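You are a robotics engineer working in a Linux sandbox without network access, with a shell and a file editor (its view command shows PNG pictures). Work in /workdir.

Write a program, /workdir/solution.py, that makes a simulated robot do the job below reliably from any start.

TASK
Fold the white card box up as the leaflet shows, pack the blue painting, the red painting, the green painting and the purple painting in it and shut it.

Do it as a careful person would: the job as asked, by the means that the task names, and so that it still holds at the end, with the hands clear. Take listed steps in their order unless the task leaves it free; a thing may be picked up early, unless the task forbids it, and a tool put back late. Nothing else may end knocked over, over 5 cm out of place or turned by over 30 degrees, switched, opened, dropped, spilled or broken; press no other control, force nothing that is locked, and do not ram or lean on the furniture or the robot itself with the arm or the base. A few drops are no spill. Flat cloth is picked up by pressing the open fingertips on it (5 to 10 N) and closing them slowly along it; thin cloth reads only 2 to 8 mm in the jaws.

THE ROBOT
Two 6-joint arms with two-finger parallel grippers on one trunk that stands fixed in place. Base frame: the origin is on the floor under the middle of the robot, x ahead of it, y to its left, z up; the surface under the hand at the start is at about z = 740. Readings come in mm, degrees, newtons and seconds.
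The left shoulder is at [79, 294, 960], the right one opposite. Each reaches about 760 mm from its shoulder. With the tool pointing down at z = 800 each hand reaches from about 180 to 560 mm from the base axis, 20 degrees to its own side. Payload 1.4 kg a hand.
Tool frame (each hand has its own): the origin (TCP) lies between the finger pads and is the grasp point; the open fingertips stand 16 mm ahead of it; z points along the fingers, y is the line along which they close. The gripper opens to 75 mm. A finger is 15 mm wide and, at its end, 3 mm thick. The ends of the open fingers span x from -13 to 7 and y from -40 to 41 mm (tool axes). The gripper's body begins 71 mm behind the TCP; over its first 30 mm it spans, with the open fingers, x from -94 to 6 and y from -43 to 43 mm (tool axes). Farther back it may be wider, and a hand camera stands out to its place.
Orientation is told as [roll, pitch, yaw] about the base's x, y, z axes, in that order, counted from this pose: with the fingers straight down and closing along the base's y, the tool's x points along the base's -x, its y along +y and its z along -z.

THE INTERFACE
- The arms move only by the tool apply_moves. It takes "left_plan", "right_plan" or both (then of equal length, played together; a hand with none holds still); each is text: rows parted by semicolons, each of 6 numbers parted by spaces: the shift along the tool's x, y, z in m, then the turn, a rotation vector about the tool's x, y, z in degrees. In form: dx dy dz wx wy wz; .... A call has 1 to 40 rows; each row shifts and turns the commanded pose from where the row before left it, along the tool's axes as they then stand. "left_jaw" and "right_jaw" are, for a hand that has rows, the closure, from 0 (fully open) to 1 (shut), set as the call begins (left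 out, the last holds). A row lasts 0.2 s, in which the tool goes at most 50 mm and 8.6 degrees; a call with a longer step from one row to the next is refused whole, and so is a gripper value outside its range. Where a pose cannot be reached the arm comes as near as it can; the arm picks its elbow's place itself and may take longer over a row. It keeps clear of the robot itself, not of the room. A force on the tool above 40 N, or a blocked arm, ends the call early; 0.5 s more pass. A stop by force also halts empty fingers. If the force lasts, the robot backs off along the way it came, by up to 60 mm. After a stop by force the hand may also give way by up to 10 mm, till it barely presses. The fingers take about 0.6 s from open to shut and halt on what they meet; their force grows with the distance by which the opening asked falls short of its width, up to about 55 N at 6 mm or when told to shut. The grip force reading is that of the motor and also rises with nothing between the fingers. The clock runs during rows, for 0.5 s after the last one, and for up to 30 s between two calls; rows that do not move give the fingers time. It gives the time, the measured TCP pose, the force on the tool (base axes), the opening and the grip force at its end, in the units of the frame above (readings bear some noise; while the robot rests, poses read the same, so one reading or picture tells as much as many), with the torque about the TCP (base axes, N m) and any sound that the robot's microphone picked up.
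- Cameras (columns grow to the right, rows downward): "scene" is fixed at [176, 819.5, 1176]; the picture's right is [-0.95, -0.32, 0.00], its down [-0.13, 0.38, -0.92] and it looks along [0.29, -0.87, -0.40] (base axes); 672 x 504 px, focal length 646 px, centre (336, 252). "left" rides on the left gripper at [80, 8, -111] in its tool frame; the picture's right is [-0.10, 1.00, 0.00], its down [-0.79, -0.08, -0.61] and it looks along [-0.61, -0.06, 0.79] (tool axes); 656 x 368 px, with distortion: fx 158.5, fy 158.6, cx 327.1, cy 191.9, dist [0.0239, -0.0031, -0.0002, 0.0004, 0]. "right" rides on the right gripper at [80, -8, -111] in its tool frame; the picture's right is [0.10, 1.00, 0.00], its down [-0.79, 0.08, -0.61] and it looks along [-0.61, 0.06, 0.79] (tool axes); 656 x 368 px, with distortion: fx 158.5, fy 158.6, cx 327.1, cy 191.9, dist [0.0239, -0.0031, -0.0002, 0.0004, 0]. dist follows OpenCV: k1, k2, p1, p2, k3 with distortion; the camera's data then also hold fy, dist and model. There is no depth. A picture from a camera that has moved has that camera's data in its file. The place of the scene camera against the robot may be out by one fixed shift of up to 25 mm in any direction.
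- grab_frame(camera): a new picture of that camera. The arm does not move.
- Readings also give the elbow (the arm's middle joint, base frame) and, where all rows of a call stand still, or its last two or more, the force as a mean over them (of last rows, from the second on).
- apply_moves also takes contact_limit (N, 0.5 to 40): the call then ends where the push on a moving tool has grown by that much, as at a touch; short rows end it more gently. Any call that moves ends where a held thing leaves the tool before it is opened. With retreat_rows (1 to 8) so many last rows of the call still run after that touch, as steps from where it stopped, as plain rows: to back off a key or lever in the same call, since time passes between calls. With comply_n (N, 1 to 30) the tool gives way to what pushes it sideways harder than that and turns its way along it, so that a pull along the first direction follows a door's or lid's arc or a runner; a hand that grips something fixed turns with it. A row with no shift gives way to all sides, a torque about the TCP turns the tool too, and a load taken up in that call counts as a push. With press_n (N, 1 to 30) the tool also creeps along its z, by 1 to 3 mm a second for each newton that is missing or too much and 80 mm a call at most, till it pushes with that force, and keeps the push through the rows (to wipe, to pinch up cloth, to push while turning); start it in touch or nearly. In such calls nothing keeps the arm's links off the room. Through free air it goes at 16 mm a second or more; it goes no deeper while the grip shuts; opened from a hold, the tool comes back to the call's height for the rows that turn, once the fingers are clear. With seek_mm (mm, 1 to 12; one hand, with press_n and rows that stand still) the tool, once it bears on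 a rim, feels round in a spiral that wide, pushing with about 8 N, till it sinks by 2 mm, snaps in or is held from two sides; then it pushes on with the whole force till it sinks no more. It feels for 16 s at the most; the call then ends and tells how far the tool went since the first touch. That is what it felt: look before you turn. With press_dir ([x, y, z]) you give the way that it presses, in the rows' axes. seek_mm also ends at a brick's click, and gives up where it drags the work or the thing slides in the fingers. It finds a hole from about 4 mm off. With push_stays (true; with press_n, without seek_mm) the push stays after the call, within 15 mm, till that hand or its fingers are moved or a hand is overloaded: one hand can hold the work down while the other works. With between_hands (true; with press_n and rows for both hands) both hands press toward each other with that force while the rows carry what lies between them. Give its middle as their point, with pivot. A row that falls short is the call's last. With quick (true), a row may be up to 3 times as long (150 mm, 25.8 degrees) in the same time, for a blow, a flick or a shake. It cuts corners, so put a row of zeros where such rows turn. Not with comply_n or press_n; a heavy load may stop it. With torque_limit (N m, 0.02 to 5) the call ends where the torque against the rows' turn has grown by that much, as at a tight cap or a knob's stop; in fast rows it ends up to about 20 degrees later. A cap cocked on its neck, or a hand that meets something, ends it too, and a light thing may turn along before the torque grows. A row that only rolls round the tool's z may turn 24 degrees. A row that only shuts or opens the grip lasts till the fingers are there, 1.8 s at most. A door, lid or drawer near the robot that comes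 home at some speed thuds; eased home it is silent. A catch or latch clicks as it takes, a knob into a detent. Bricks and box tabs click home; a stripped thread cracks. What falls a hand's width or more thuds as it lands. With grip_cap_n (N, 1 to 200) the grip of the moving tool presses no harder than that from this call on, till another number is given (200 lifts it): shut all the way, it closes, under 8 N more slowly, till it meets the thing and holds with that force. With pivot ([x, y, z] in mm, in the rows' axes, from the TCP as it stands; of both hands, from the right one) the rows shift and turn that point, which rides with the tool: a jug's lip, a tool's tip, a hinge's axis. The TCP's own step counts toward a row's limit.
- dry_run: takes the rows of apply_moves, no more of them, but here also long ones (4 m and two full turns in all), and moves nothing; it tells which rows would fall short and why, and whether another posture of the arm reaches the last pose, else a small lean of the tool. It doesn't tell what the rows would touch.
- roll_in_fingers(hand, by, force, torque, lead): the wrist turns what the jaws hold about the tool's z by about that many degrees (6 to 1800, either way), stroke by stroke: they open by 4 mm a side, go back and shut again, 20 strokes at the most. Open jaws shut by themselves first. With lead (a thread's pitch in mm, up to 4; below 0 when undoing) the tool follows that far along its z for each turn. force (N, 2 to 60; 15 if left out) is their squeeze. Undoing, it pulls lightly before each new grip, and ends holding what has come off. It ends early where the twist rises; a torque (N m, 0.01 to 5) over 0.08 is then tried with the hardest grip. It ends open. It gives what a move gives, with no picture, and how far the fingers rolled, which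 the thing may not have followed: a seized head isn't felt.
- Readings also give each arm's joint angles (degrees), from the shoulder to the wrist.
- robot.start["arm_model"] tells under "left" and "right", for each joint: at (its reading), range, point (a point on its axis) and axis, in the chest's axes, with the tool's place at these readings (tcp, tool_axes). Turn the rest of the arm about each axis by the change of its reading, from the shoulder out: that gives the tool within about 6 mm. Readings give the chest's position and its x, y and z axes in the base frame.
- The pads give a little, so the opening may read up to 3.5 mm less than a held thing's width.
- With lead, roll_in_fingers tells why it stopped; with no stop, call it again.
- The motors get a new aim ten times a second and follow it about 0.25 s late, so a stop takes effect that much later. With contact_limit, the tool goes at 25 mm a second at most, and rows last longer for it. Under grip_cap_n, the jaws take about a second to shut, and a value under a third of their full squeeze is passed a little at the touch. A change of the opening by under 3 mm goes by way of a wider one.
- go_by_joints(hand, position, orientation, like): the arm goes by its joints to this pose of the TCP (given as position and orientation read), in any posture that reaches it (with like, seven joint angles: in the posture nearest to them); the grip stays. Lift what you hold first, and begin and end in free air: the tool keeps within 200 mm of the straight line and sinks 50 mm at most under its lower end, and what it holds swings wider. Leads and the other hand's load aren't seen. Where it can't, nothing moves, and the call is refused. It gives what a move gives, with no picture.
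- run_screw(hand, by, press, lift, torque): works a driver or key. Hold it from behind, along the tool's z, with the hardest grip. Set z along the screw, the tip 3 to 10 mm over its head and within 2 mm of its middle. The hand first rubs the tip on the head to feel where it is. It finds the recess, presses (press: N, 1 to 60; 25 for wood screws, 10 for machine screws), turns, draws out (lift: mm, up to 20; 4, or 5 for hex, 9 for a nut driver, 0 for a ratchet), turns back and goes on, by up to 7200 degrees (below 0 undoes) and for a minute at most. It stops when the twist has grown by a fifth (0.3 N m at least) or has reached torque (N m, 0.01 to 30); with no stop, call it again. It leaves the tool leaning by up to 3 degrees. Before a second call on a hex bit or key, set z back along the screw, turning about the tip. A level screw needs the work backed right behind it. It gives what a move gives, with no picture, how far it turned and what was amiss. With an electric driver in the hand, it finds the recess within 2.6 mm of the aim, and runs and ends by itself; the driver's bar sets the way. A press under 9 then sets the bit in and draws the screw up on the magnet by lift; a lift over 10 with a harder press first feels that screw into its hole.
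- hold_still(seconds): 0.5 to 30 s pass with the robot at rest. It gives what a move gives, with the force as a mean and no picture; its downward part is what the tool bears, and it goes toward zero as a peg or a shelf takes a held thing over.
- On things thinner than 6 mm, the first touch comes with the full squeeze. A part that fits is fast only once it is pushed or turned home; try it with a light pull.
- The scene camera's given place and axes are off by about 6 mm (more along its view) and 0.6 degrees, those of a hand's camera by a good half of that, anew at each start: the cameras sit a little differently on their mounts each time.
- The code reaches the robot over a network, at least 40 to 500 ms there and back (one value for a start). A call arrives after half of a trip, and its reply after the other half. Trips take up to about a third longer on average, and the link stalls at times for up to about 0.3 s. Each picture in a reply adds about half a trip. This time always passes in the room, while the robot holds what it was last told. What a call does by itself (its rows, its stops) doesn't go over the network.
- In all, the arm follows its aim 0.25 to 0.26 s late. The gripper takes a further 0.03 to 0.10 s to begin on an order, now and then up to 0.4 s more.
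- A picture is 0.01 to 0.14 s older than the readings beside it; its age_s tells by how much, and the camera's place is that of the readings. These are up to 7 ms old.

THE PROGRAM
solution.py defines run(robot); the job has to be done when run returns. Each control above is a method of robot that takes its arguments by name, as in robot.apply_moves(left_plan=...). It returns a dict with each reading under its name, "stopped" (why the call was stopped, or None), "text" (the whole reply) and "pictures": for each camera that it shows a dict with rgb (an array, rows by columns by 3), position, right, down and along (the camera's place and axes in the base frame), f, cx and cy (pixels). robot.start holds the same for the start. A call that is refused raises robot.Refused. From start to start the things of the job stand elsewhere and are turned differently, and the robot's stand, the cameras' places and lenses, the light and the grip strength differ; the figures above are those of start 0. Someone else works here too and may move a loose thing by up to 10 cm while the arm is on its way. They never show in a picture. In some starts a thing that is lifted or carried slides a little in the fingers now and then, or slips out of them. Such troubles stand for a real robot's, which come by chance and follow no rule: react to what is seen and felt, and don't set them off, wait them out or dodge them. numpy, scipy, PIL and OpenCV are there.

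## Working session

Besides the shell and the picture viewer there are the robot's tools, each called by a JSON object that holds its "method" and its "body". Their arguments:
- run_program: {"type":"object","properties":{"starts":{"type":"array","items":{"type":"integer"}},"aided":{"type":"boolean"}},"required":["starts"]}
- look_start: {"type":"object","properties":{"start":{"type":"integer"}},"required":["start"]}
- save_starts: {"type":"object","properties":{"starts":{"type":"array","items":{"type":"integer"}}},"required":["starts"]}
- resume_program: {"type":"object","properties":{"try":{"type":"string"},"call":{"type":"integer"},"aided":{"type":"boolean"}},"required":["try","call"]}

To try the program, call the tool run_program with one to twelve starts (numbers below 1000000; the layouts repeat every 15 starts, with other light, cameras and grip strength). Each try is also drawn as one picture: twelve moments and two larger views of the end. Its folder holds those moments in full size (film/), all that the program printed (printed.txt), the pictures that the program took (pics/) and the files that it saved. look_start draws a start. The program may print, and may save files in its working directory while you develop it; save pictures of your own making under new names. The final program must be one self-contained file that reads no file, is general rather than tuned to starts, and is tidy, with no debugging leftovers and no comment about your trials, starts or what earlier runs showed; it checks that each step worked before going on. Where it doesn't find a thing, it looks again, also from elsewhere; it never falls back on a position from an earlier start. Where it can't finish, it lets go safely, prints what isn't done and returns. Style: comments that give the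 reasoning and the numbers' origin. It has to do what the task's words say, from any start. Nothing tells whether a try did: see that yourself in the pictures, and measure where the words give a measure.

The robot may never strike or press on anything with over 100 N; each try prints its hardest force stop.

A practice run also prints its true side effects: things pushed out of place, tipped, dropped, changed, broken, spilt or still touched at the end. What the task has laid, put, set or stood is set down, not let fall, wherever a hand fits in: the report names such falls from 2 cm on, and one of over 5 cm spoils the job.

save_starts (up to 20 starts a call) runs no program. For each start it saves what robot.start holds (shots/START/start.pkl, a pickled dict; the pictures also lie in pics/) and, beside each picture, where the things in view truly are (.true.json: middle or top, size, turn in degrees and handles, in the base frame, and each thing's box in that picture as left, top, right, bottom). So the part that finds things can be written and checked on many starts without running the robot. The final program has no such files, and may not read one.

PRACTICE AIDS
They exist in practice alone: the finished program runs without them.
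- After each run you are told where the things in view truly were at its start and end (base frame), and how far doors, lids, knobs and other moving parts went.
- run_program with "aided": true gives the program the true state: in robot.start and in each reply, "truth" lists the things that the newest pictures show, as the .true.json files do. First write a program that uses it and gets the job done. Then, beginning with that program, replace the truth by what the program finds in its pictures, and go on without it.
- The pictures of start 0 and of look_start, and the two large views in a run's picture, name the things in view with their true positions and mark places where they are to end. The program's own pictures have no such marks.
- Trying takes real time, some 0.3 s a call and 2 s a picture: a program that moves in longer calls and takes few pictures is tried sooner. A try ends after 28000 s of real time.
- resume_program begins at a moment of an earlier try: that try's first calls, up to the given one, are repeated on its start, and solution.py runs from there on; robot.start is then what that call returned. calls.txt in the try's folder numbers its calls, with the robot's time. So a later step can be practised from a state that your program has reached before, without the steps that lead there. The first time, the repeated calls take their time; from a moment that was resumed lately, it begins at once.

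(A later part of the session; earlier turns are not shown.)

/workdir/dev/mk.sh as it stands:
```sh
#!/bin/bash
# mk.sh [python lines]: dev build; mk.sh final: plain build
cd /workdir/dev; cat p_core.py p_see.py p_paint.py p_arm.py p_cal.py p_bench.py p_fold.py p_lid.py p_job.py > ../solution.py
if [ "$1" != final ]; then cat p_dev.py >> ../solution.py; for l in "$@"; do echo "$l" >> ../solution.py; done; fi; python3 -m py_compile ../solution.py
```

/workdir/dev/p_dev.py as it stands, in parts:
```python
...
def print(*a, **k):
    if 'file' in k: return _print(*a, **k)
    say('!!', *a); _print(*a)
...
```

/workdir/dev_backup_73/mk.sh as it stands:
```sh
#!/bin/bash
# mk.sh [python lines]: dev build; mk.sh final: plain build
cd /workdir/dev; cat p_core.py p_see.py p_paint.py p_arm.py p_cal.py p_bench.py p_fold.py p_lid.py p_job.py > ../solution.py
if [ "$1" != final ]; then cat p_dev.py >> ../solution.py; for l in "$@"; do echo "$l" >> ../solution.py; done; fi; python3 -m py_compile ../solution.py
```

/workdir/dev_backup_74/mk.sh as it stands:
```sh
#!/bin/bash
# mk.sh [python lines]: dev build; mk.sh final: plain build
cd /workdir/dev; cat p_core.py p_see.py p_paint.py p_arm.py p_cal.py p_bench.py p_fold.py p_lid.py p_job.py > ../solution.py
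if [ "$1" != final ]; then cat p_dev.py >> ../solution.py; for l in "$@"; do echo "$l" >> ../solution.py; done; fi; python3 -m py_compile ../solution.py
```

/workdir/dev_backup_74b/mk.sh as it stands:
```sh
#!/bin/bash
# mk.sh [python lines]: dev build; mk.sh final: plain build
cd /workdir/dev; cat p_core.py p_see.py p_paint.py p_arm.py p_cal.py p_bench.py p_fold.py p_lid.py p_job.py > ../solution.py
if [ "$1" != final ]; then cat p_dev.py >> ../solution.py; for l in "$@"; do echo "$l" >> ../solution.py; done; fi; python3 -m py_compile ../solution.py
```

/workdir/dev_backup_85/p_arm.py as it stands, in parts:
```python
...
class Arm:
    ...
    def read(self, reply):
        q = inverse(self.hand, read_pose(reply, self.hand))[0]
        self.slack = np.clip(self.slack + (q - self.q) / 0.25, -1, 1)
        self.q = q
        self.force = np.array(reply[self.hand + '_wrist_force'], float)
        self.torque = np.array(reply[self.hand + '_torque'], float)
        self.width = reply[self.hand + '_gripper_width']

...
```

```bash
cd /workdir; cat > /tmp/w.py <<'E'
import glob,re,collections
C=collections.Counter()
for f in sorted(glob.glob('runs/0[6-8]*/log.txt')):
    L=open(f).read().split('\n'); i=0
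    blocks=[];cur=None
    for l in L:
        if l.startswith('=='):
            cur=[] if 'tuck:' in l else None
            if cur is not None: blocks.append((l,cur))
        elif cur is not None and l.startswith('#'): cur.append(l)
    for h,b in blocks:
        seq={'l':[],'r':[]}
        for l in b:
            for m in re.finditer(r'([lr])\[[^\]]*\] e\[[^\]]*\] F\[[^\]]*\] w(\d+)',l): seq[m.group(1)].append(int(m.group(2)))
        for k,s in seq.items():
            if 30 in s:
                j=s.index(30)
                rest=[w for w in s[j:] if w<10]
                if not rest: C['none']+=1; continue
                C[rest[0]]+=1
                if rest[0]<2: print(f,h,k,s)
print(C)
E
python3 /tmp/w.py
```

```text
runs/071_start18/log.txt == #235 t380 cpu30 tuck:earR r [30, 30, 0, 0, 0, 30, 30]
runs/071_start18/log.txt == #266 t454 cpu40 tuck:heelR r [30, 30, 0, 0, 0, 30, 30]
runs/071_start18/log.txt == #306 t551 cpu53 tuck:earL l [30, 30, 0, 0, 0, 30, 30, 74]
runs/071_start18/log.txt == #345 t639 cpu63 tuck:heelL l [29, 30, 0, 0, 0, 30, 30]
runs/071_start19/log.txt == #275 t516 cpu44 tuck:earL l [30, 30, 0, 0, 0, 30, 30]
runs/071_start21/log.txt == #265 t535 cpu34 tuck:earL l [30, 30, 0, 0, 0, 30, 30, 74, 74]
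runs/071_start21/log.txt == #301 t634 cpu42 tuck:heelL l [30, 30, 0, 0, 0, 30, 30, 74]
runs/071_start23/log.txt == #287 t476 cpu32 tuck:earL l [30, 30, 0, 0, 0, 30, 30, 75, 75]
runs/071_start23/log.txt == #335 t596 cpu42 tuck:heelL l [30, 30, 0, 0, 0, 30, 30]
runs/071_start26/log.txt == #324 t540 cpu33 tuck:earL l [30, 30, 0, 0, 0, 30, 30, 74]
runs/071_start26/log.txt == #371 t640 cpu42 tuck:heelL l [30, 30, 0, 0, 0, 30, 30]
runs/071_start28/log.txt == #239 t453 cpu25 tuck:earR r [30, 30, 0, 0, 0, 30, 30]
runs/071_start28/log.txt == #272 t538 cpu35 tuck:heelR r [30, 30, 0, 0, 0, 30, 30, 75]
Counter({2: 256, 0: 13, 5: 12, 'none': 7, 3: 7, 6: 2, 4: 2, 7: 1})
```

```bash
cd /workdir; grep -A16 "== #235 t380" runs/071_start18/log.txt | cut -c1-200; grep -A16 "== #275 t516" runs/071_start19/log.txt | cut -c1-200; grep -A16 "== #287 t476" runs/071_start23/log.txt | cut -c1-200;  grep -A16 "== #239 t453" runs/071_start28/log.txt | cut -c1-200; grep -n "def tuck" -A28 runs/071_start18/solution.py
```

```text
== #235 t380 cpu30 tuck:earR
 hold left [-79 -140 6] axis [3. 3. -9.] x [9. -3. 2.] walls 12 hardest 39 room 45
#237 tuck:earR r[92 -116 73] e[-2 -1 3] F[0 0 1] w30 l[-79 -141 66] e[1 0 0] F[1 0 2] w0 
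#239 LOOK 303 0.80 d0.9 1.6s move 1.4 err [9.7 -0.2] -0.1 earR=-1(-19) earL?=0(-20) heelR=3(-19) heelL=3(-20)
#240 tuck:earR l[-79 -142 9] e[0 -1 1] F[0 1 1] w0 
#241 tuck:earR l[-79 -143 6] e[0 -2 0] F[1 -1 18] w0 
#242 tuck:earR r[95 -124 31] e[2 -7 6] F[1 0 2] w30 front=1 sideR=73 earR=-13
#243 tuck:earR r[97 -126 27] e[4 -10 2] F[1 0 2] w0 sideR=74 earR=-3 box(425 51 743 y-137 t1)
#244 tuck:earR r[81 -21 24] e[3 0 -1] F[-1 0 0] w0 earR=-12
#245 tuck:earR r[38 -65 30] e[-5 -2 2] F[3 0 0] w0 
#246 tuck:earR r[38 -67 30] e[-5 -2 2] F[1 0 0] w30 
#247 tuck:earR r[60 -66 74] e[2 0 -2] F[-1 0 -1] w30 
#248 tuck:earR l[-83 -139 25] e[-3 2 0] F[-1 0 -1] w0 
#249 tuck:earR l[-81 -140 75] e[-2 1 -1] F[1 0 -1] w0 
#251 LOOK 402 0.79 d0.8 1.4s move 3.5 err [9.5 0.2] -0.5 earR=-11(-12) earL?=2(-20) heelR?=3(-19) heelL?=1(-20)
== #251 t420 cpu36 tuck:earR
 hold left [-78 -140 6] axis [3. 3. -9.] x [9. -3. 2.] walls 11 hardest 39 room 44
== #275 t516 cpu44 tuck:earL
 hold right [78 -140 4] axis [-3. 3. -9.] x [-7. -7. -0.] walls 43 hardest 40 room 43
#276 tuck:earL l[-91 -113 71] e[2 0 1] F[0 -1 1] w30 r[79 -141 64] e[1 -1 0] F[-1 -1 0] w0 
#278 LOOK 323 0.83 d0.9 0.1s move 1.9 err [-3.5 0.3] -0.2 earL?=-2(-19) heelL?=-6(-19)
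#279 tuck:earL r[79 -140 7] e[0 -1 0] F[-1 0 2] w0 
#280 tuck:earL r[79 -141 5] e[0 -2 0] F[1 1 18] w0 
#281 tuck:earL l[-96 -122 31] e[-1 -6 7] F[-1 0 4] w30 earL=-13 sideL=74 front=1 back=-0
#282 tuck:earL l[-100 -126 25] e[-6 -11 1] F[-3 -1 2] w0 earL=-4
#283 tuck:earL l[-81 -19 25] e[-1 1 0] F[1 -1 -1] w0 earL=21 sideL=82 front=-0
#284 tuck:earL l[-42 -62 30] e[3 0 1] F[0 0 1] w0 
#285 tuck:earL l[-42 -64 30] e[3 0 2] F[-1 0 1] w30 
#286 tuck:earL l[-61 -64 74] e[-1 1 -1] F[3 -1 -1] w30 
#287 tuck:earL r[77 -141 23] e[-1 -1 -1] F[1 0 0] w0 
#288 tuck:earL r[78 -140 73] e[0 -1 -2] F[0 0 -1] w0 
#290 LOOK 471 0.87 d0.8 0.2s move 1.7 err [-3.7 1.3] 0.5 earL=20(21) heelL?=-8(-19)
== #290 t551 cpu47 tuck:earL
 hold right [78 -140 4] axis [-3. 3. -9.] x [-7. -7. -0.] walls 42 hardest 40 room 43
== #287 t476 cpu32 tuck:earL
 hold right [78 -140 6] axis [-3. 3. -9.] x [-9. -3. 2.] walls 50 hardest 40 room 42
#289 tuck:earL l[-93 -115 71] e[2 0 1] F[0 1 0] w30 r[79 -141 67] e[-1 0 1] F[1 1 0] w0 
#291 LOOK 349 0.87 d0.9 0.1s move 0.9 err [-4.7 2.1] -0.1 earL?=-2(-22) heelL=2(-22)
#292 tuck:earL r[78 -140 9] e[0 0 1] F[0 -1 1] w0 
#293 tuck:earL r[78 -140 5] e[0 0 -1] F[0 -1 17] w0 
#294 tuck:earL l[-94 -116 35] e[0 -2 10] F[0 0 4] w30 earL=-15 sideL=74 front=0 back=-1
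#295 tuck:earL l[-95 -116 23] e[0 -1 -2] F[-1 0 2] w0 earL=-19 sideL=72
#296 tuck:earL l[-80 -18 22] e[-1 2 -3] F[2 0 -1] w0 
#297 tuck:earL l[-42 -61 27] e[1 0 -1] F[-2 0 1] w0 
#298 tuck:earL l[-41 -64 27] e[2 0 -1] F[-2 0 1] w30 
#299 tuck:earL l[-59 -65 71] e[0 0 -4] F[3 0 0] w30 
#300 tuck:earL r[79 -138 26] e[1 2 1] F[0 1 -1] w0 
#301 tuck:earL r[80 -138 77] e[1 2 2] F[0 0 0] w0 
#303 LOOK 418 0.78 d0.8 1.5s move 0.9 err [-4.8 1.5] 0.0 sideL=82(73) earL?=-19(-18) heelL?=1(-21)
#304 tuck:earL l[-396 232 180] e[0 3 0] F[1 0 0] w75 
#305 tuck:earL r[13 -129 117] e[2 1 2] F[1 2 -1] w75 
== #239 t453 cpu25 tuck:earR
 hold left [-78 -140 5] axis [0. 5. -9.] x [10. -2. -1.] walls 14 hardest 29 room 31
#240 tuck:earR r[96 -114 68] e[1 1 -2] F[0 1 1] w30 l[-78 -141 63] e[2 0 -2] F[0 -1 1] w0 
#242 LOOK 312 0.86 d0.8 0.1s move 1.0 err [-3. 2.7] 0.1 earR?=-2(-25) heelR=2(-25)
#243 tuck:earR l[-77 -141 5] e[2 0 -3] F[0 0 1] w0 
#244 tuck:earR l[-78 -139 4] e[1 1 -1] F[-1 -1 19] w0 front=-0
#245 tuck:earR r[94 -116 27] e[0 0 2] F[-1 0 1] w30 sideR=78 earR=-24
#246 tuck:earR r[95 -116 25] e[0 -1 1] F[0 1 1] w0 
#247 tuck:earR r[78 -20 23] e[0 0 -2] F[-2 0 -1] w0 
#248 tuck:earR r[42 -62 29] e[-1 0 1] F[2 0 0] w0 
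#249 tuck:earR r[42 -66 29] e[-1 -1 1] F[3 1 1] w30 
#250 tuck:earR r[58 -65 74] e[-1 0 -2] F[-1 0 -1] w30 
#251 tuck:earR l[-79 -139 24] e[0 2 0] F[-1 0 -2] w0 
#252 tuck:earR l[-78 -139 74] e[1 1 -1] F[0 0 0] w0 
#254 LOOK 397 0.82 d0.8 1.4s move 0.9 err [-2.6 3.2] 0.2 earR=-23(-24) heelR?=2(-25)
== #254 t492 cpu29 tuck:earR
 hold left [-78 -140 5] axis [0. 5. -9.] x [10. -2. -1.] walls 14 hardest 29 room 31
1332:    def tuck(self, name, end=164.0):
1333-        """Grips an ear and turns it about its crease until it nearly meets its side wall."""
1334-        side, (_, y), axis = PANELS[name][:3]
1335-        frame = self.crease(side)
1336-        hand, r = self.nearer(frame), 44 if name in EARS else 41
1337-        way = np.sign(y * frame[:3, 1] @ self.B[:3, 1])
1338-        s = Station(self.rig[hand], frame, 0, way < 0, 15)
1339-        flat, wall = s.pose(np.array([2.0, way * (abs(y) + r), 23]), 4), self.B @ frames({side: 86})[side]
1340-
1341-        def turned(e):
1342-            return wall @ about(axis, e, [0, y, CARD / 2]) @ inv(wall) @ flat
1343-        first = self.angles[name]
1344-        spots = self.spots(frame, [-125, -150], -way * np.array([0, 35])) + self.spots(frame, [-125, -150, -170], -way * np.array([-140, 105, 140]))
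1345-        self.begin(hand, 30, [shifted(turned(first), 45 * Z)] + [turned(e) for e in np.linspace(first, end, 9)] + [turned(92) @ tf(None, -50 * Z)], spots, 15)
1346-        self.expect(**{name: 0.6 * end - 13})
1347-        self.rig.move({hand: turned(first)}, mm=9)
1348-        self.rig.move({hand: turned(first)}, {hand: 0}, rest=3, grip_cap_n=25)
1349-        self.rig.move({hand: [turned(e) for e in np.linspace(first, end, 12)[1:]]}, mm=8, deg=7.5, rest=2)
1350-        self.rig.move({hand: [turned(e) for e in np.linspace(end, 92, 6)[1:]]}, mm=8, deg=7.5)
1351-        self.drop_wall(hand, turned(92))
1352-        self.let_go()
1353-
1354-    def take_wall(self, s, moves=(), spots=None):
1355-        """Grips the wall at a station, with the other hand holding one of the spots if any are given; returns the hand's pose."""
1356-        hand, G = s.arm.hand, s.pose(np.array([2 + s.gap / 2, 0, 18]), 4)
1357-        if spots:
1358-            self.begin(hand, s.gap, [shifted(G, 50 * Z)] + [M @ G for M in moves], spots)
1359-        else:
1360-            self.approach({hand: shifted(G, 50 * Z), other(hand): PARK[other(hand)]}, {hand: s.gap})
--
1572:    def tuck_flap(self, k, f):
1573-        rear, fore = k.arm.hand, f.arm.hand
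1574-        prop = k.tip()
1575-        for x, z, lean, force, lift, press in ((22, 30, 8, 0, 0, 7), (17, 30, 8, 1.5, 0, 6), (13, 38, 8, 2.5, 3, 4), (7, 48, 9, 3, 6, 3), (-2, 50, 12, 3.5, 8, 2.5), (-10, 50, 15, 4, 9, 2.5), (-12, 50, 16, 4.5, 9, 2.5)):
1576-            slid = k.tip()[0] - 1.5
1577-            self.rig.move({fore: f.at([x - slid, 0, z], lean, -force * X), rear: k.at(prop, 40 + lift, -press * Z - 0.6 * force * X)}, mm=4, rest=1)
1578-        for lift, press in ((5, 7), (1, 10), (-2, 12)):
1579-            slid = k.tip()[0] - 1.5
1580-            self.rig.move({fore: f.at([-9 - slid, 0, 50], 17, -4 * X + Z), rear: k.at(prop, 40 + lift, -press * Z - 2.5 * X)}, mm=4, deg=3, rest=1)
1581-        self.rig.move({fore: [f.at([8, 0, 56], 17), f.at([50, 0, 80], 17)], rear: k.at(prop, 38, -12 * Z)}, mm=6)
1582-        self.rig.move({rear: k.at(prop, 36, -13 * Z)}, mm=4, rest=1)
1583-        self.rig.move({rear: [k.at(prop + 3 * X, 40), k.at([20, 0, 60], 40), k.at([60, 0, 120], 30)]}, mm=8)
1584-
1585-    def grasp(self, P, target):
1586-        """The hand and its poses for taking a painting from P and leaving it at the target, leaning no more than the reach asks."""
1587-        def best_way_round(hand, T, pitch, roll):
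1588-            ways = [T @ tool([0, 0, 3 + 6 * unit(abs(pitch))[2] + 25 * unit(abs(roll))[2]], flip, pitch, roll) for flip in (0, 180)]
1589-            return [(min(self.rig[hand].room(shifted(G, h * Z)) for h in (0, 50)), G) for G in ways]
1590-
1591-        def option(hand, pitch, roll):
1592-            (a, G), (b, end) = (max(best_way_round(hand, T, pitch, roll), key=lambda way: way[0]) for T in (P, target))
1593-            clear = min(hand_room(shifted(T, h * Z), 62, cover) for T in (G, end) for h in (0, 50))
1594-            return min(a, b, 6) + 0.3 * min(clear, 24) - 0.08 * abs(pitch) - 0.5 * abs(roll), hand, G, end
1595-        hand, cover = 'left' if P[1, 3] + target[1, 3] > 0 else 'right', self.standing(names=COVER)
1596-        return max((option(hand, p, r) for p in range(-30, 41, 10) for r in range(-12, 13, 4)), key=lambda o: o[0])[1:]
1597-
1598-    def sight(self, hand, colour, P, within):
1599-        """Looks for a painting near P; it counts as lost unless it is seen."""
1600-        quality, seen = find_painting(self.rig.look(hand), colour, P[2, 3], P[:2, 3], (within, within))
```

```bash
cd /workdir/dev; grep -n "gripper_width" mock.py | cut -c1-400
```

```text
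16:            r[h+'_wrist_force']=-rig[h].push[:3]; r[h+'_torque']=[0,0,0]; r[h+'_gripper_width']=max(s.w[h],46*DEV['tag'].startswith('shift'),10*DEV['tag'].startswith('roll'))
```

```bash
cd /workdir/dev; sed -i "s/10\*DEV\['tag'\].startswith('roll'))/10*DEV['tag'].startswith('roll'),2*DEV['tag'].startswith('tuck'))/" mock.py; ./mk.sh; timeout 200 python3 mock.py 3 - 2>&1 | tail -8 | cut -c1-250; ./mk.sh final; wc -l ../solution.py; awk 'length>133' ../solution.py | wc -l; grep -n "track(\|scan(" ../solution.py
```

```text
The box is folded, packed and shut.
start 3 sim 958 cpu 48 fold:sideL h11 t50 tr86 j36 r57; carry:420,0,-90 h175 t94 tr91 j1 r9
2237 ../solution.py
0
592:def scan(views, fit, angles, names, spans):
602:def track(views, B, angles, unsure, fixed, spans):
620:        angles = scan(views, fit, angles, group, spans)
1218:            fit = track([self.rig.look(hand) for hand in HANDS], self.B, self.angles, self.unsure, self.hidden, self.spans)
```

{"method": "run_program", "body": {"starts": [101,102,103,104,105,106,107,108,109,110,111,112]}}

```text
start 101: the program ran to its end; ended at 1254 s after 659 calls; force stops 0; side effects: none; picture: runs/088_start101/film.png
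truly, at the start (base frame, mm): white card box middle [419.0, 59.0, 741.0], turned -93.0 degrees; blue painting middle [480.0, 423.0, 748.0], turned 13.0 degrees; white card box inside top [421.0, 59.0, 743.0], turned -93.0 degrees; red painting middle [381.0, -156.0, 748.0], turned -24.0 degrees; green painting middle [660.0, 245.0, 748.0], turned 160.0 degrees; purple painting middle [558.0, -181.0, 748.0], turned 65.0 degrees; white card box left front ear middle [332.0, 176.0, 741.0], turned to -0.0 degrees (shut 90.0, open 0.0); white card box left side middle [424.0, 172.0, 741.0], turned to 0.0 degrees (shut 90.0, open 0.0); white card box front wall middle [329.0, 63.0, 741.0], turned to -0.0 degrees (shut 90.0, open 0.0); white card box wall top middle [304.0, 64.0, 741.0], turned to -0.0 degrees (shut 90.0, open 0.0); white card box inner wall middle [279.0, 66.0, 741.0], turned to 0.0 degrees (shut 90.0, open 0.0); white card box right front ear middle [321.0, -50.0, 741.0], turned to -0.0 degrees (shut 90.0, open 0.0); white card box left back ear middle [514.0, 168.0, 741.0], turned to 0.0 degrees (shut 90.0, open 0.0); white card box right side middle [414.0, -54.0, 741.0], turned to 0.0 degrees (shut 90.0, open 0.0); white card box back wall middle [510.0, 55.0, 741.0], turned to -0.0 degrees (shut 90.0, open 0.0); white card box left lid wing middle [603.0, 154.0, 741.0], turned to 0.0 degrees (shut 90.0, open 0.0)
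truly, at the end (base frame, mm): white card box middle [407.0, -41.0, 741.0], turned -2.0 degrees; white card box inside top [408.0, -39.0, 743.0], turned -2.0 degrees; yellow divider middle [373.0, -525.0, 785.0], turned -90.0 degrees; red divider middle [415.0, -525.0, 785.0], turned -90.0 degrees; blue divider middle [455.0, -525.0, 785.0], turned -90.0 degrees; divider rack middle [456.0, -525.0, 751.0], turned -90.0 degrees; red divider middle [497.0, -525.0, 785.0], turned -90.0 degrees; gold roller middle [376.0, 629.0, 761.0], turned 37.0 degrees; yellow divider middle [539.0, -525.0, 785.0], turned -90.0 degrees; white card box left front ear middle [341.0, -104.0, 763.0], turned to 89.5 degrees (shut 90.0, open 0.0); white card box wall top middle [405.0, -107.0, 785.0], turned to 83.3 degrees (shut 90.0, open 0.0); white card box front wall middle [405.0, -110.0, 763.0], turned to 89.4 degrees (shut 90.0, open 0.0); white card box inner wall middle [406.0, -103.0, 764.0], turned to 96.1 degrees (shut 90.0, open 0.0); silver roller middle [441.0, 640.0, 761.0], turned 8.0 degrees; roller rest middle [446.0, 640.0, 746.0], turned -90.0 degrees; white card box left side middle [316.0, -38.0, 763.0], turned to 89.7 degrees (shut 90.0, open 0.0)
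truly, parts that move: white card box left front ear turns from 90 (shut) to 0 (open) degrees: -0 at the start, -38.6 to 162.5 on the way, 89.5 at the end; white card box left side turns from 90 (shut) to 0 (open) degrees: 0 at the start, 0 to 149.7 on the way, 89.7 at the end; white card box front wall turns from 90 (shut) to 0 (open) degrees: -0 at the start, -1.4 to 91 on the way, 89.4 at the end; white card box wall top turns from 90 (shut) to 0 (open) degrees: -0 at the start, -0.5 to 98.6 on the way, 83.3 at the end; white card box inner wall turns from 90 (shut) to 0 (open) degrees: 0 at the start, 0 to 109.9 on the way, 96.1 at the end; white card box right front ear turns from 90 (shut) to 0 (open) degrees: -0 at the start, -31.2 to 163.2 on the way, 89.5 at the end; white card box left back ear turns from 90 (shut) to 0 (open) degrees: 0 at the start, -38.5 to 165.5 on the way, 89.4 at the end; white card box right side turns from 90 (shut) to 0 (open) degrees: 0 at the start, 0 to 147.7 on the way, 88.6 at the end
The box is folded, packed and shut.

start 102: the program ran to its end; ended at 1581 s after 696 calls; force stops 0; side effects: none; picture: runs/088_start102/film.png
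truly, at the start (base frame, mm): white card box middle [409.0, -47.0, 741.0], turned -87.0 degrees; blue painting middle [384.0, 156.0, 748.0], turned -102.0 degrees; white card box inside top [411.0, -47.0, 743.0], turned -87.0 degrees; red painting middle [397.0, -256.0, 748.0], turned -43.0 degrees; green painting middle [569.0, 176.0, 748.0], turned 149.0 degrees; purple painting middle [515.0, -259.0, 748.0], turned -26.0 degrees; white card box left front ear middle [310.0, 61.0, 741.0], turned to -0.0 degrees (shut 90.0, open 0.0); white card box left side middle [403.0, 66.0, 741.0], turned to 0.0 degrees (shut 90.0, open 0.0); white card box front wall middle [318.0, -52.0, 741.0], turned to -0.0 degrees (shut 90.0, open 0.0); white card box wall top middle [293.0, -53.0, 741.0], turned to -0.0 degrees (shut 90.0, open 0.0); white card box inner wall middle [269.0, -54.0, 741.0], turned to 0.0 degrees (shut 90.0, open 0.0); white card box left back ear middle [493.0, 70.0, 741.0], turned to 0.0 degrees (shut 90.0, open 0.0); white card box right front ear middle [322.0, -165.0, 741.0], turned to -0.0 degrees (shut 90.0, open 0.0); white card box right side middle [415.0, -160.0, 741.0], turned to 0.0 degrees (shut 90.0, open 0.0); white card box back wall middle [499.0, -42.0, 741.0], turned to -0.0 degrees (shut 90.0, open 0.0); white card box left lid wing middle [582.0, 65.0, 741.0], turned to 0.0 degrees (shut 90.0, open 0.0)
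truly, at the end (base frame, mm): white card box middle [419.0, -37.0, 741.0], turned 0.0 degrees; gold roller middle [376.0, 529.0, 761.0], turned 37.0 degrees; silver roller middle [441.0, 540.0, 761.0], turned 8.0 degrees; roller rest middle [446.0, 540.0, 746.0], turned -90.0 degrees; yellow divider middle [373.0, -625.0, 785.0], turned -90.0 degrees; red divider middle [415.0, -625.0, 785.0], turned -90.0 degrees; hand wheel middle [514.0, 540.0, 769.0], turned 180.0 degrees; blue divider middle [455.0, -625.0, 785.0], turned -90.0 degrees; white card box left front ear middle [355.0, -103.0, 763.0], turned to 89.5 degrees (shut 90.0, open 0.0); white card box wall top middle [419.0, -103.0, 785.0], turned to 88.9 degrees (shut 90.0, open 0.0); white card box front wall middle [419.0, -107.0, 763.0], turned to 89.3 degrees (shut 90.0, open 0.0); divider rack middle [456.0, -625.0, 751.0], turned -90.0 degrees; red divider middle [497.0, -625.0, 785.0], turned -90.0 degrees; white card box inner wall middle [419.0, -100.0, 764.0], turned to 90.2 degrees (shut 90.0, open 0.0); yellow divider middle [539.0, -625.0, 785.0], turned -90.0 degrees; white card box left side middle [327.0, -37.0, 763.0], turned to 89.7 degrees (shut 90.0, open 0.0)
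truly, parts that move: white card box left front ear turns from 90 (shut) to 0 (open) degrees: -0 at the start, -48.7 to 163.3 on the way, 89.5 at the end; white card box left side turns from 90 (shut) to 0 (open) degrees: 0 at the start, -0.1 to 152.3 on the way, 89.7 at the end; white card box front wall turns from 90 (shut) to 0 (open) degrees: -0 at the start, -1.9 to 90.6 on the way, 89.3 at the end; white card box wall top turns from 90 (shut) to 0 (open) degrees: -0 at the start, -0.6 to 98.6 on the way, 88.9 at the end; white card box inner wall turns from 90 (shut) to 0 (open) degrees: 0 at the start, -0.1 to 107.6 on the way, 90.2 at the end; white card box left back ear turns from 90 (shut) to 0 (open) degrees: 0 at the start, -48.6 to 166 on the way, 89.5 at the end; white card box right front ear turns from 90 (shut) to 0 (open) degrees: -0 at the start, -32.9 to 162.9 on the way, 89.5 at the end; white card box right side turns from 90 (shut) to 0 (open) degrees: 0 at the start, -0.1 to 148.1 on the way, 89 at the end
The box is folded, packed and shut.

start 103: the program ran to its end; ended at 1408 s after 649 calls; force stops 0; side effects: none; picture: runs/088_start103/film.png
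truly, at the start (base frame, mm): white card box middle [405.0, -11.0, 741.0], turned -105.0 degrees; blue painting middle [413.0, 195.0, 748.0], turned -118.0 degrees; white card box inside top [407.0, -11.0, 743.0], turned -105.0 degrees; red painting middle [397.0, -276.0, 748.0], turned 41.0 degrees; green painting middle [638.0, 208.0, 748.0], turned 61.0 degrees; purple painting middle [588.0, -276.0, 748.0], turned 140.0 degrees; white card box left front ear middle [345.0, 122.0, 741.0], turned to -0.0 degrees (shut 90.0, open 0.0); white card box left side middle [435.0, 98.0, 741.0], turned to 0.0 degrees (shut 90.0, open 0.0); white card box right front ear middle [287.0, -96.0, 741.0], turned to -0.0 degrees (shut 90.0, open 0.0); white card box right side middle [376.0, -120.0, 741.0], turned to 0.0 degrees (shut 90.0, open 0.0); white card box front wall middle [318.0, 12.0, 741.0], turned to -0.0 degrees (shut 90.0, open 0.0); white card box wall top middle [294.0, 19.0, 741.0], turned to -0.0 degrees (shut 90.0, open 0.0); white card box inner wall middle [270.0, 25.0, 741.0], turned to 0.0 degrees (shut 90.0, open 0.0); white card box left back ear middle [522.0, 75.0, 741.0], turned to 0.0 degrees (shut 90.0, open 0.0); white card box right back ear middle [463.0, -143.0, 741.0], turned to 0.0 degrees (shut 90.0, open 0.0); white card box back wall middle [493.0, -34.0, 741.0], turned to -0.0 degrees (shut 90.0, open 0.0)
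truly, at the end (base frame, mm): white card box middle [404.0, -47.0, 741.0], turned -2.0 degrees; white card box inside top [404.0, -46.0, 743.0], turned -2.0 degrees; gold roller middle [326.0, 529.0, 761.0], turned 37.0 degrees; silver roller middle [391.0, 540.0, 761.0], turned 8.0 degrees; roller rest middle [396.0, 540.0, 746.0], turned -90.0 degrees; hand wheel middle [464.0, 540.0, 769.0], turned 180.0 degrees; yellow divider middle [323.0, -625.0, 785.0], turned -90.0 degrees; red divider middle [365.0, -625.0, 785.0], turned -90.0 degrees; blue divider middle [405.0, -625.0, 785.0], turned -90.0 degrees; white card box left front ear middle [337.0, -111.0, 763.0], turned to 89.5 degrees (shut 90.0, open 0.0); red divider middle [447.0, -625.0, 785.0], turned -90.0 degrees; divider rack middle [406.0, -625.0, 751.0], turned -90.0 degrees; white card box wall top middle [402.0, -114.0, 785.0], turned to 89.8 degrees (shut 90.0, open 0.0); white card box front wall middle [402.0, -117.0, 763.0], turned to 89.3 degrees (shut 90.0, open 0.0); white card box inner wall middle [402.0, -110.0, 763.0], turned to 89.4 degrees (shut 90.0, open 0.0); yellow divider middle [489.0, -625.0, 785.0], turned -90.0 degrees
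truly, parts that move: white card box left front ear turns from 90 (shut) to 0 (open) degrees: -0 at the start, -31.9 to 162.9 on the way, 89.5 at the end; white card box left side turns from 90 (shut) to 0 (open) degrees: 0 at the start, 0 to 148 on the way, 89.1 at the end; white card box right front ear turns from 90 (shut) to 0 (open) degrees: -0 at the start, -43.9 to 163 on the way, 89.5 at the end; white card box right side turns from 90 (shut) to 0 (open) degrees: 0 at the start, -0.1 to 151.1 on the way, 89 at the end; white card box front wall turns from 90 (shut) to 0 (open) degrees: -0 at the start, -3 to 90.9 on the way, 89.3 at the end; white card box wall top turns from 90 (shut) to 0 (open) degrees: -0 at the start, -1.1 to 98.9 on the way, 89.8 at the end; white card box inner wall turns from 90 (shut) to 0 (open) degrees: 0 at the start, -0.5 to 109.7 on the way, 89.4 at the end; white card box left back ear turns from 90 (shut) to 0 (open) degrees: 0 at the start, -31.8 to 166.3 on the way, 89.4 at the end
The box is folded, packed and shut.

start 104: the program ran to its end; ended at 1271 s after 676 calls; force stops 1, the hardest at 40 N; side effects: none; picture: runs/088_start104/film.png
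truly, at the start (base frame, mm): white card box middle [401.0, 11.0, 741.0], turned -97.0 degrees; blue painting middle [395.0, 281.0, 748.0], turned -84.0 degrees; white card box inside top [403.0, 11.0, 743.0], turned -97.0 degrees; red painting middle [284.0, -218.0, 748.0], turned -170.0 degrees; green painting middle [282.0, 236.0, 748.0], turned 124.0 degrees; purple painting middle [444.0, -189.0, 748.0], turned -126.0 degrees; white card box left front ear middle [324.0, 135.0, 741.0], turned to -0.0 degrees (shut 90.0, open 0.0); white card box left side middle [416.0, 123.0, 741.0], turned to 0.0 degrees (shut 90.0, open 0.0); white card box left back ear middle [506.0, 111.0, 741.0], turned to 0.0 degrees (shut 90.0, open 0.0); white card box right front ear middle [295.0, -89.0, 741.0], turned to -0.0 degrees (shut 90.0, open 0.0); white card box front wall middle [311.0, 23.0, 741.0], turned to -0.0 degrees (shut 90.0, open 0.0); white card box wall top middle [287.0, 26.0, 741.0], turned to -0.0 degrees (shut 90.0, open 0.0); white card box right side middle [387.0, -101.0, 741.0], turned to 0.0 degrees (shut 90.0, open 0.0); white card box inner wall middle [263.0, 29.0, 741.0], turned to 0.0 degrees (shut 90.0, open 0.0); white card box back wall middle [491.0, -1.0, 741.0], turned to -0.0 degrees (shut 90.0, open 0.0); white card box right back ear middle [476.0, -113.0, 741.0], turned to 0.0 degrees (shut 90.0, open 0.0)
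truly, at the end (base frame, mm): white card box middle [406.0, -39.0, 741.0], turned -1.0 degrees; white card box inside top [406.0, -37.0, 743.0], turned -1.0 degrees; yellow divider middle [323.0, -575.0, 785.0], turned -90.0 degrees; red divider middle [365.0, -575.0, 785.0], turned -90.0 degrees; gold roller middle [326.0, 579.0, 761.0], turned 37.0 degrees; blue divider middle [405.0, -575.0, 785.0], turned -90.0 degrees; silver roller middle [391.0, 590.0, 761.0], turned 8.0 degrees; red divider middle [447.0, -575.0, 785.0], turned -90.0 degrees; divider rack middle [406.0, -575.0, 751.0], turned -90.0 degrees; roller rest middle [396.0, 590.0, 746.0], turned -90.0 degrees; yellow divider middle [489.0, -575.0, 785.0], turned -90.0 degrees; hand wheel middle [464.0, 590.0, 769.0], turned 180.0 degrees; white card box left front ear middle [341.0, -103.0, 763.0], turned to 89.5 degrees (shut 90.0, open 0.0); white card box wall top middle [405.0, -105.0, 785.0], turned to 89.8 degrees (shut 90.0, open 0.0); white card box front wall middle [405.0, -108.0, 763.0], turned to 89.3 degrees (shut 90.0, open 0.0); white card box inner wall middle [405.0, -101.0, 763.0], turned to 89.2 degrees (shut 90.0, open 0.0)
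truly, parts that move: white card box left front ear turns from 90 (shut) to 0 (open) degrees: -0 at the start, -35 to 163.1 on the way, 89.5 at the end; white card box left side turns from 90 (shut) to 0 (open) degrees: 0 at the start, -0.1 to 149 on the way, 89.6 at the end; white card box left back ear turns from 90 (shut) to 0 (open) degrees: 0 at the start, -35 to 166.2 on the way, 89.8 at the end; white card box right front ear turns from 90 (shut) to 0 (open) degrees: -0 at the start, -34.2 to 162.9 on the way, 89.5 at the end; white card box front wall turns from 90 (shut) to 0 (open) degrees: -0 at the start, -2.1 to 90.8 on the way, 89.3 at the end; white card box wall top turns from 90 (shut) to 0 (open) degrees: -0 at the start, -0.7 to 98.6 on the way, 89.8 at the end; white card box right side turns from 90 (shut) to 0 (open) degrees: 0 at the start, 0 to 148.4 on the way, 89.1 at the end; white card box inner wall turns from 90 (shut) to 0 (open) degrees: 0 at the start, -0.3 to 109.5 on the way, 89.2 at the end
Trying again, as stopped in row 4 (left hand): the force on the tool passed its limit at 40 N (the readings are from after the stop); the commanded pose is now the measured one.
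The box is folded, packed and shut.

start 105: the program ran to its end; ended at 1296 s after 679 calls; force stops 0; side effects: none; picture: runs/088_start105/film.png
truly, at the start (base frame, mm): white card box middle [398.0, 3.0, 741.0], turned -119.0 degrees; blue painting middle [256.0, 295.0, 748.0], turned 66.0 degrees; white card box inside top [400.0, 2.0, 743.0], turned -119.0 degrees; red painting middle [271.0, -252.0, 748.0], turned 109.0 degrees; green painting middle [384.0, 279.0, 748.0], turned -129.0 degrees; purple painting middle [421.0, -230.0, 748.0], turned -145.0 degrees; white card box right side middle [343.0, -96.0, 741.0], turned to 0.0 degrees (shut 90.0, open 0.0); white card box left front ear middle [373.0, 147.0, 741.0], turned to -0.0 degrees (shut 90.0, open 0.0); white card box right front ear middle [262.0, -50.0, 741.0], turned to -0.0 degrees (shut 90.0, open 0.0); white card box right back ear middle [421.0, -140.0, 741.0], turned to 0.0 degrees (shut 90.0, open 0.0); white card box inner wall middle [276.0, 72.0, 741.0], turned to 0.0 degrees (shut 90.0, open 0.0); white card box wall top middle [298.0, 60.0, 741.0], turned to -0.0 degrees (shut 90.0, open 0.0); white card box left side middle [454.0, 101.0, 741.0], turned to 0.0 degrees (shut 90.0, open 0.0); white card box front wall middle [319.0, 47.0, 741.0], turned to -0.0 degrees (shut 90.0, open 0.0); white card box back wall middle [477.0, -42.0, 741.0], turned to -0.0 degrees (shut 90.0, open 0.0); white card box right lid wing middle [504.0, -175.0, 741.0], turned to 0.0 degrees (shut 90.0, open 0.0)
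truly, at the end (base frame, mm): white card box middle [411.0, -46.0, 741.0], turned -1.0 degrees; white card box inside top [411.0, -45.0, 743.0], turned -1.0 degrees; yellow divider middle [323.0, -575.0, 785.0], turned -90.0 degrees; red divider middle [365.0, -575.0, 785.0], turned -90.0 degrees; blue divider middle [405.0, -575.0, 785.0], turned -90.0 degrees; gold roller middle [326.0, 579.0, 761.0], turned 37.0 degrees; red divider middle [447.0, -575.0, 785.0], turned -90.0 degrees; divider rack middle [406.0, -575.0, 751.0], turned -90.0 degrees; silver roller middle [391.0, 590.0, 761.0], turned 8.0 degrees; roller rest middle [396.0, 590.0, 746.0], turned -90.0 degrees; yellow divider middle [489.0, -575.0, 785.0], turned -90.0 degrees; hand wheel middle [464.0, 590.0, 769.0], turned 180.0 degrees; white card box left front ear middle [345.0, -111.0, 763.0], turned to 89.5 degrees (shut 90.0, open 0.0); white card box wall top middle [409.0, -112.0, 785.0], turned to 82.6 degrees (shut 90.0, open 0.0); white card box front wall middle [409.0, -116.0, 763.0], turned to 89.4 degrees (shut 90.0, open 0.0); white card box inner wall middle [410.0, -109.0, 764.0], turned to 96.4 degrees (shut 90.0, open 0.0)
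truly, parts that move: white card box right side turns from 90 (shut) to 0 (open) degrees: 0 at the start, -0.1 to 148.1 on the way, 88.5 at the end; white card box left front ear turns from 90 (shut) to 0 (open) degrees: -0 at the start, -27.9 to 163.1 on the way, 89.5 at the end; white card box right front ear turns from 90 (shut) to 0 (open) degrees: -0 at the start, -32.4 to 162.9 on the way, 89.5 at the end; white card box right back ear turns from 90 (shut) to 0 (open) degrees: 0 at the start, -32.4 to 165.9 on the way, 89.8 at the end; white card box inner wall turns from 90 (shut) to 0 (open) degrees: 0 at the start, -0.3 to 107.4 on the way, 96.4 at the end; white card box wall top turns from 90 (shut) to 0 (open) degrees: -0 at the start, -0.5 to 98.7 on the way, 82.6 at the end; white card box left side turns from 90 (shut) to 0 (open) degrees: 0 at the start, -0.1 to 146.8 on the way, 88.6 at the end; white card box front wall turns from 90 (shut) to 0 (open) degrees: -0 at the start, -3.2 to 90.9 on the way, 89.4 at the end
Trying again, as stopped in row 9 (left hand): the held thing left the tool; the commanded pose is now the measured one.
The box is folded, packed and shut.

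start 106: the program ran to its end; ended at 1234 s after 660 calls; force stops 0; side effects: none; picture: runs/088_start106/film.png
truly, at the start (base frame, mm): white card box middle [467.0, 44.0, 741.0], turned -95.0 degrees; blue painting middle [317.0, 265.0, 748.0], turned 61.0 degrees; white card box inside top [469.0, 44.0, 743.0], turned -95.0 degrees; red painting middle [397.0, -142.0, 748.0], turned -30.0 degrees; green painting middle [434.0, 270.0, 748.0], turned 126.0 degrees; purple painting middle [292.0, -118.0, 748.0], turned 140.0 degrees; white card box left front ear middle [386.0, 165.0, 741.0], turned to -0.0 degrees (shut 90.0, open 0.0); white card box right front ear middle [365.0, -60.0, 741.0], turned to -0.0 degrees (shut 90.0, open 0.0); white card box inner wall middle [328.0, 57.0, 741.0], turned to 0.0 degrees (shut 90.0, open 0.0); white card box wall top middle [352.0, 55.0, 741.0], turned to -0.0 degrees (shut 90.0, open 0.0); white card box front wall middle [377.0, 53.0, 741.0], turned to -0.0 degrees (shut 90.0, open 0.0); white card box left side middle [478.0, 157.0, 741.0], turned to 0.0 degrees (shut 90.0, open 0.0); white card box right side middle [457.0, -68.0, 741.0], turned to 0.0 degrees (shut 90.0, open 0.0); white card box left back ear middle [568.0, 148.0, 741.0], turned to 0.0 degrees (shut 90.0, open 0.0); white card box right back ear middle [547.0, -77.0, 741.0], turned to 0.0 degrees (shut 90.0, open 0.0); white card box back wall middle [558.0, 36.0, 741.0], turned to -0.0 degrees (shut 90.0, open 0.0)
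truly, at the end (base frame, mm): white card box middle [406.0, -48.0, 741.0], turned -1.0 degrees; white card box inside top [406.0, -46.0, 743.0], turned -1.0 degrees; yellow divider middle [373.0, -525.0, 785.0], turned -90.0 degrees; red divider middle [415.0, -525.0, 785.0], turned -90.0 degrees; blue divider middle [455.0, -525.0, 785.0], turned -90.0 degrees; divider rack middle [456.0, -525.0, 751.0], turned -90.0 degrees; red divider middle [497.0, -525.0, 785.0], turned -90.0 degrees; white card box left front ear middle [340.0, -112.0, 763.0], turned to 89.5 degrees (shut 90.0, open 0.0); yellow divider middle [539.0, -525.0, 785.0], turned -90.0 degrees; gold roller middle [376.0, 629.0, 761.0], turned 37.0 degrees; white card box wall top middle [404.0, -114.0, 785.0], turned to 87.8 degrees (shut 90.0, open 0.0); white card box front wall middle [404.0, -117.0, 763.0], turned to 89.3 degrees (shut 90.0, open 0.0); white card box inner wall middle [405.0, -110.0, 764.0], turned to 91.2 degrees (shut 90.0, open 0.0); silver roller middle [441.0, 640.0, 761.0], turned 8.0 degrees; roller rest middle [446.0, 640.0, 746.0], turned -90.0 degrees; white card box left side middle [314.0, -46.0, 763.0], turned to 89.7 degrees (shut 90.0, open 0.0)
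truly, parts that move: white card box left front ear turns from 90 (shut) to 0 (open) degrees: -0 at the start, -69.7 to 162.2 on the way, 89.5 at the end; white card box right front ear turns from 90 (shut) to 0 (open) degrees: -0 at the start, -47.3 to 162.6 on the way, 89.5 at the end; white card box inner wall turns from 90 (shut) to 0 (open) degrees: 0 at the start, -0.3 to 110.7 on the way, 91.2 at the end; white card box wall top turns from 90 (shut) to 0 (open) degrees: -0 at the start, -0.7 to 98.2 on the way, 87.8 at the end; white card box front wall turns from 90 (shut) to 0 (open) degrees: -0 at the start, -2 to 90.9 on the way, 89.3 at the end; white card box left side turns from 90 (shut) to 0 (open) degrees: 0 at the start, -0.1 to 158.6 on the way, 89.7 at the end; white card box right side turns from 90 (shut) to 0 (open) degrees: 0 at the start, 0 to 152.1 on the way, 88.9 at the end; white card box left back ear turns from 90 (shut) to 0 (open) degrees: 0 at the start, -69.7 to 166.5 on the way, 89.3 at the end
The box is folded, packed and shut.

start 107: the program ran to its end; ended at 1315 s after 654 calls; force stops 0; side effects: none; picture: runs/088_start107/film.png
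truly, at the start (base frame, mm): white card box middle [390.0, -61.0, 741.0], turned -87.0 degrees; blue painting middle [284.0, 289.0, 748.0], turned -51.0 degrees; white card box inside top [391.0, -61.0, 743.0], turned -87.0 degrees; red painting middle [556.0, -216.0, 748.0], turned -18.0 degrees; green painting middle [424.0, 185.0, 748.0], turned -72.0 degrees; purple painting middle [401.0, -311.0, 748.0], turned -20.0 degrees; white card box left front ear middle [291.0, 46.0, 741.0], turned to -0.0 degrees (shut 90.0, open 0.0); white card box left side middle [383.0, 52.0, 741.0], turned to 0.0 degrees (shut 90.0, open 0.0); white card box right front ear middle [303.0, -179.0, 741.0], turned to -0.0 degrees (shut 90.0, open 0.0); white card box right side middle [396.0, -174.0, 741.0], turned to 0.0 degrees (shut 90.0, open 0.0); white card box left back ear middle [473.0, 57.0, 741.0], turned to 0.0 degrees (shut 90.0, open 0.0); white card box front wall middle [299.0, -66.0, 741.0], turned to -0.0 degrees (shut 90.0, open 0.0); white card box wall top middle [274.0, -68.0, 741.0], turned to -0.0 degrees (shut 90.0, open 0.0); white card box right back ear middle [486.0, -169.0, 741.0], turned to 0.0 degrees (shut 90.0, open 0.0); white card box inner wall middle [250.0, -69.0, 741.0], turned to 0.0 degrees (shut 90.0, open 0.0); white card box back wall middle [480.0, -56.0, 741.0], turned to -0.0 degrees (shut 90.0, open 0.0)
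truly, at the end (base frame, mm): white card box middle [414.0, -47.0, 741.0], turned -2.0 degrees; white card box inside top [414.0, -46.0, 743.0], turned -2.0 degrees; gold roller middle [326.0, 529.0, 761.0], turned 37.0 degrees; silver roller middle [391.0, 540.0, 761.0], turned 8.0 degrees; roller rest middle [396.0, 540.0, 746.0], turned -90.0 degrees; hand wheel middle [464.0, 540.0, 769.0], turned 180.0 degrees; yellow divider middle [323.0, -625.0, 785.0], turned -90.0 degrees; red divider middle [365.0, -625.0, 785.0], turned -90.0 degrees; blue divider middle [405.0, -625.0, 785.0], turned -90.0 degrees; red divider middle [447.0, -625.0, 785.0], turned -90.0 degrees; divider rack middle [406.0, -625.0, 751.0], turned -90.0 degrees; white card box left front ear middle [348.0, -111.0, 763.0], turned to 89.5 degrees (shut 90.0, open 0.0); white card box wall top middle [412.0, -113.0, 785.0], turned to 89.2 degrees (shut 90.0, open 0.0); white card box front wall middle [412.0, -117.0, 763.0], turned to 89.3 degrees (shut 90.0, open 0.0); white card box inner wall middle [412.0, -110.0, 763.0], turned to 89.9 degrees (shut 90.0, open 0.0); yellow divider middle [489.0, -625.0, 785.0], turned -90.0 degrees
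truly, parts that move: white card box left front ear turns from 90 (shut) to 0 (open) degrees: -0 at the start, -35.9 to 163.1 on the way, 89.5 at the end; white card box left side turns from 90 (shut) to 0 (open) degrees: 0 at the start, 0 to 148.8 on the way, 89.1 at the end; white card box right front ear turns from 90 (shut) to 0 (open) degrees: -0 at the start, -29.6 to 163 on the way, 89.5 at the end; white card box right side turns from 90 (shut) to 0 (open) degrees: 0 at the start, -0.1 to 147.5 on the way, 89 at the end; white card box left back ear turns from 90 (shut) to 0 (open) degrees: 0 at the start, -35.9 to 165.5 on the way, 89.7 at the end; white card box front wall turns from 90 (shut) to 0 (open) degrees: -0 at the start, -2.3 to 90.7 on the way, 89.3 at the end; white card box wall top turns from 90 (shut) to 0 (open) degrees: -0 at the start, -0.8 to 97.9 on the way, 89.2 at the end; white card box right back ear turns from 90 (shut) to 0 (open) degrees: 0 at the start, -29.5 to 165.4 on the way, 89.6 at the end
The box is folded, packed and shut.

start 108: the program ran to its end; ended at 1286 s after 683 calls; force stops 0; side effects: none; picture: runs/088_start108/film.png
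truly, at the start (base frame, mm): white card box middle [447.0, 105.0, 741.0], turned -101.0 degrees; blue painting middle [394.0, 340.0, 748.0], turned -95.0 degrees; white card box inside top [449.0, 105.0, 743.0], turned -101.0 degrees; red painting middle [424.0, -153.0, 748.0], turned 87.0 degrees; green painting middle [486.0, 383.0, 748.0], turned 168.0 degrees; purple painting middle [565.0, -125.0, 748.0], turned -82.0 degrees; yellow divider middle [373.0, -475.0, 785.0], turned -90.0 degrees; red divider middle [415.0, -475.0, 785.0], turned -90.0 degrees; blue divider middle [455.0, -475.0, 785.0], turned -90.0 degrees; divider rack middle [456.0, -475.0, 751.0], turned -90.0 degrees; red divider middle [497.0, -475.0, 785.0], turned -90.0 degrees; white card box left front ear middle [377.0, 233.0, 741.0], turned to -0.0 degrees (shut 90.0, open 0.0); white card box inner wall middle [309.0, 131.0, 741.0], turned to 0.0 degrees (shut 90.0, open 0.0); white card box wall top middle [333.0, 127.0, 741.0], turned to -0.0 degrees (shut 90.0, open 0.0); yellow divider middle [539.0, -475.0, 785.0], turned -90.0 degrees; white card box front wall middle [358.0, 122.0, 741.0], turned to -0.0 degrees (shut 90.0, open 0.0)
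truly, at the end (base frame, mm): white card box middle [393.0, -43.0, 741.0], turned -1.0 degrees; yellow divider middle [373.0, -475.0, 785.0], turned -90.0 degrees; red divider middle [415.0, -475.0, 785.0], turned -90.0 degrees; blue divider middle [455.0, -475.0, 785.0], turned -90.0 degrees; divider rack middle [456.0, -475.0, 751.0], turned -90.0 degrees; red divider middle [497.0, -475.0, 785.0], turned -90.0 degrees; yellow divider middle [539.0, -475.0, 785.0], turned -90.0 degrees; white card box left front ear middle [327.0, -108.0, 763.0], turned to 89.5 degrees (shut 90.0, open 0.0); white card box wall top middle [392.0, -109.0, 785.0], turned to 84.9 degrees (shut 90.0, open 0.0); white card box front wall middle [392.0, -113.0, 763.0], turned to 89.3 degrees (shut 90.0, open 0.0); white card box inner wall middle [392.0, -106.0, 764.0], turned to 94.1 degrees (shut 90.0, open 0.0); gold roller middle [376.0, 679.0, 761.0], turned 37.0 degrees; white card box left side middle [301.0, -42.0, 763.0], turned to 89.4 degrees (shut 90.0, open 0.0); white card box left lid wing middle [308.0, -39.0, 765.0], turned to 96.9 degrees (shut 90.0, open 0.0); silver roller middle [441.0, 690.0, 761.0], turned 8.0 degrees; white card box lid middle [393.0, -38.0, 781.0], turned to 93.2 degrees (shut 90.0, open 0.0)
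truly, parts that move: white card box left front ear turns from 90 (shut) to 0 (open) degrees: -0 at the start, -55.4 to 162.6 on the way, 89.5 at the end; white card box inner wall turns from 90 (shut) to 0 (open) degrees: 0 at the start, -0.1 to 110.1 on the way, 94.1 at the end; white card box wall top turns from 90 (shut) to 0 (open) degrees: -0 at the start, -0.5 to 98.7 on the way, 84.9 at the end; white card box front wall turns from 90 (shut) to 0 (open) degrees: -0 at the start, -2.3 to 90.9 on the way, 89.3 at the end; white card box back wall turns from 90 (shut) to 0 (open) degrees: -0 at the start, -3.4 to 90.6 on the way, 89.7 at the end; white card box left side turns from 90 (shut) to 0 (open) degrees: 0 at the start, 0 to 154.3 on the way, 89.4 at the end; white card box right side turns from 90 (shut) to 0 (open) degrees: 0 at the start, 0 to 151.7 on the way, 88.7 at the end; white card box left back ear turns from 90 (shut) to 0 (open) degrees: 0 at the start, -55.3 to 166.2 on the way, 89.5 at the end
The box is folded, packed and shut.

start 109: the program ran to its end; ended at 1392 s after 647 calls; force stops 0; side effects: none; picture: runs/088_start109/film.png
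truly, at the start (base frame, mm): white card box middle [458.0, 53.0, 741.0], turned -105.0 degrees; blue painting middle [628.0, 266.0, 748.0], turned 165.0 degrees; white card box inside top [459.0, 53.0, 743.0], turned -105.0 degrees; red painting middle [329.0, -209.0, 748.0], turned -53.0 degrees; green painting middle [352.0, 265.0, 748.0], turned 101.0 degrees; purple painting middle [478.0, -201.0, 748.0], turned 9.0 degrees; white card box left front ear middle [397.0, 186.0, 741.0], turned to -0.0 degrees (shut 90.0, open 0.0); white card box inner wall middle [322.0, 89.0, 741.0], turned to 0.0 degrees (shut 90.0, open 0.0); white card box wall top middle [346.0, 83.0, 741.0], turned to -0.0 degrees (shut 90.0, open 0.0); white card box front wall middle [370.0, 77.0, 741.0], turned to -0.0 degrees (shut 90.0, open 0.0); white card box right side middle [429.0, -56.0, 741.0], turned to 0.0 degrees (shut 90.0, open 0.0); white card box right front ear middle [339.0, -32.0, 741.0], turned to -0.0 degrees (shut 90.0, open 0.0); white card box left side middle [487.0, 163.0, 741.0], turned to 0.0 degrees (shut 90.0, open 0.0); white card box right back ear middle [516.0, -79.0, 741.0], turned to 0.0 degrees (shut 90.0, open 0.0); white card box left back ear middle [574.0, 139.0, 741.0], turned to 0.0 degrees (shut 90.0, open 0.0); white card box back wall middle [545.0, 30.0, 741.0], turned to -0.0 degrees (shut 90.0, open 0.0)
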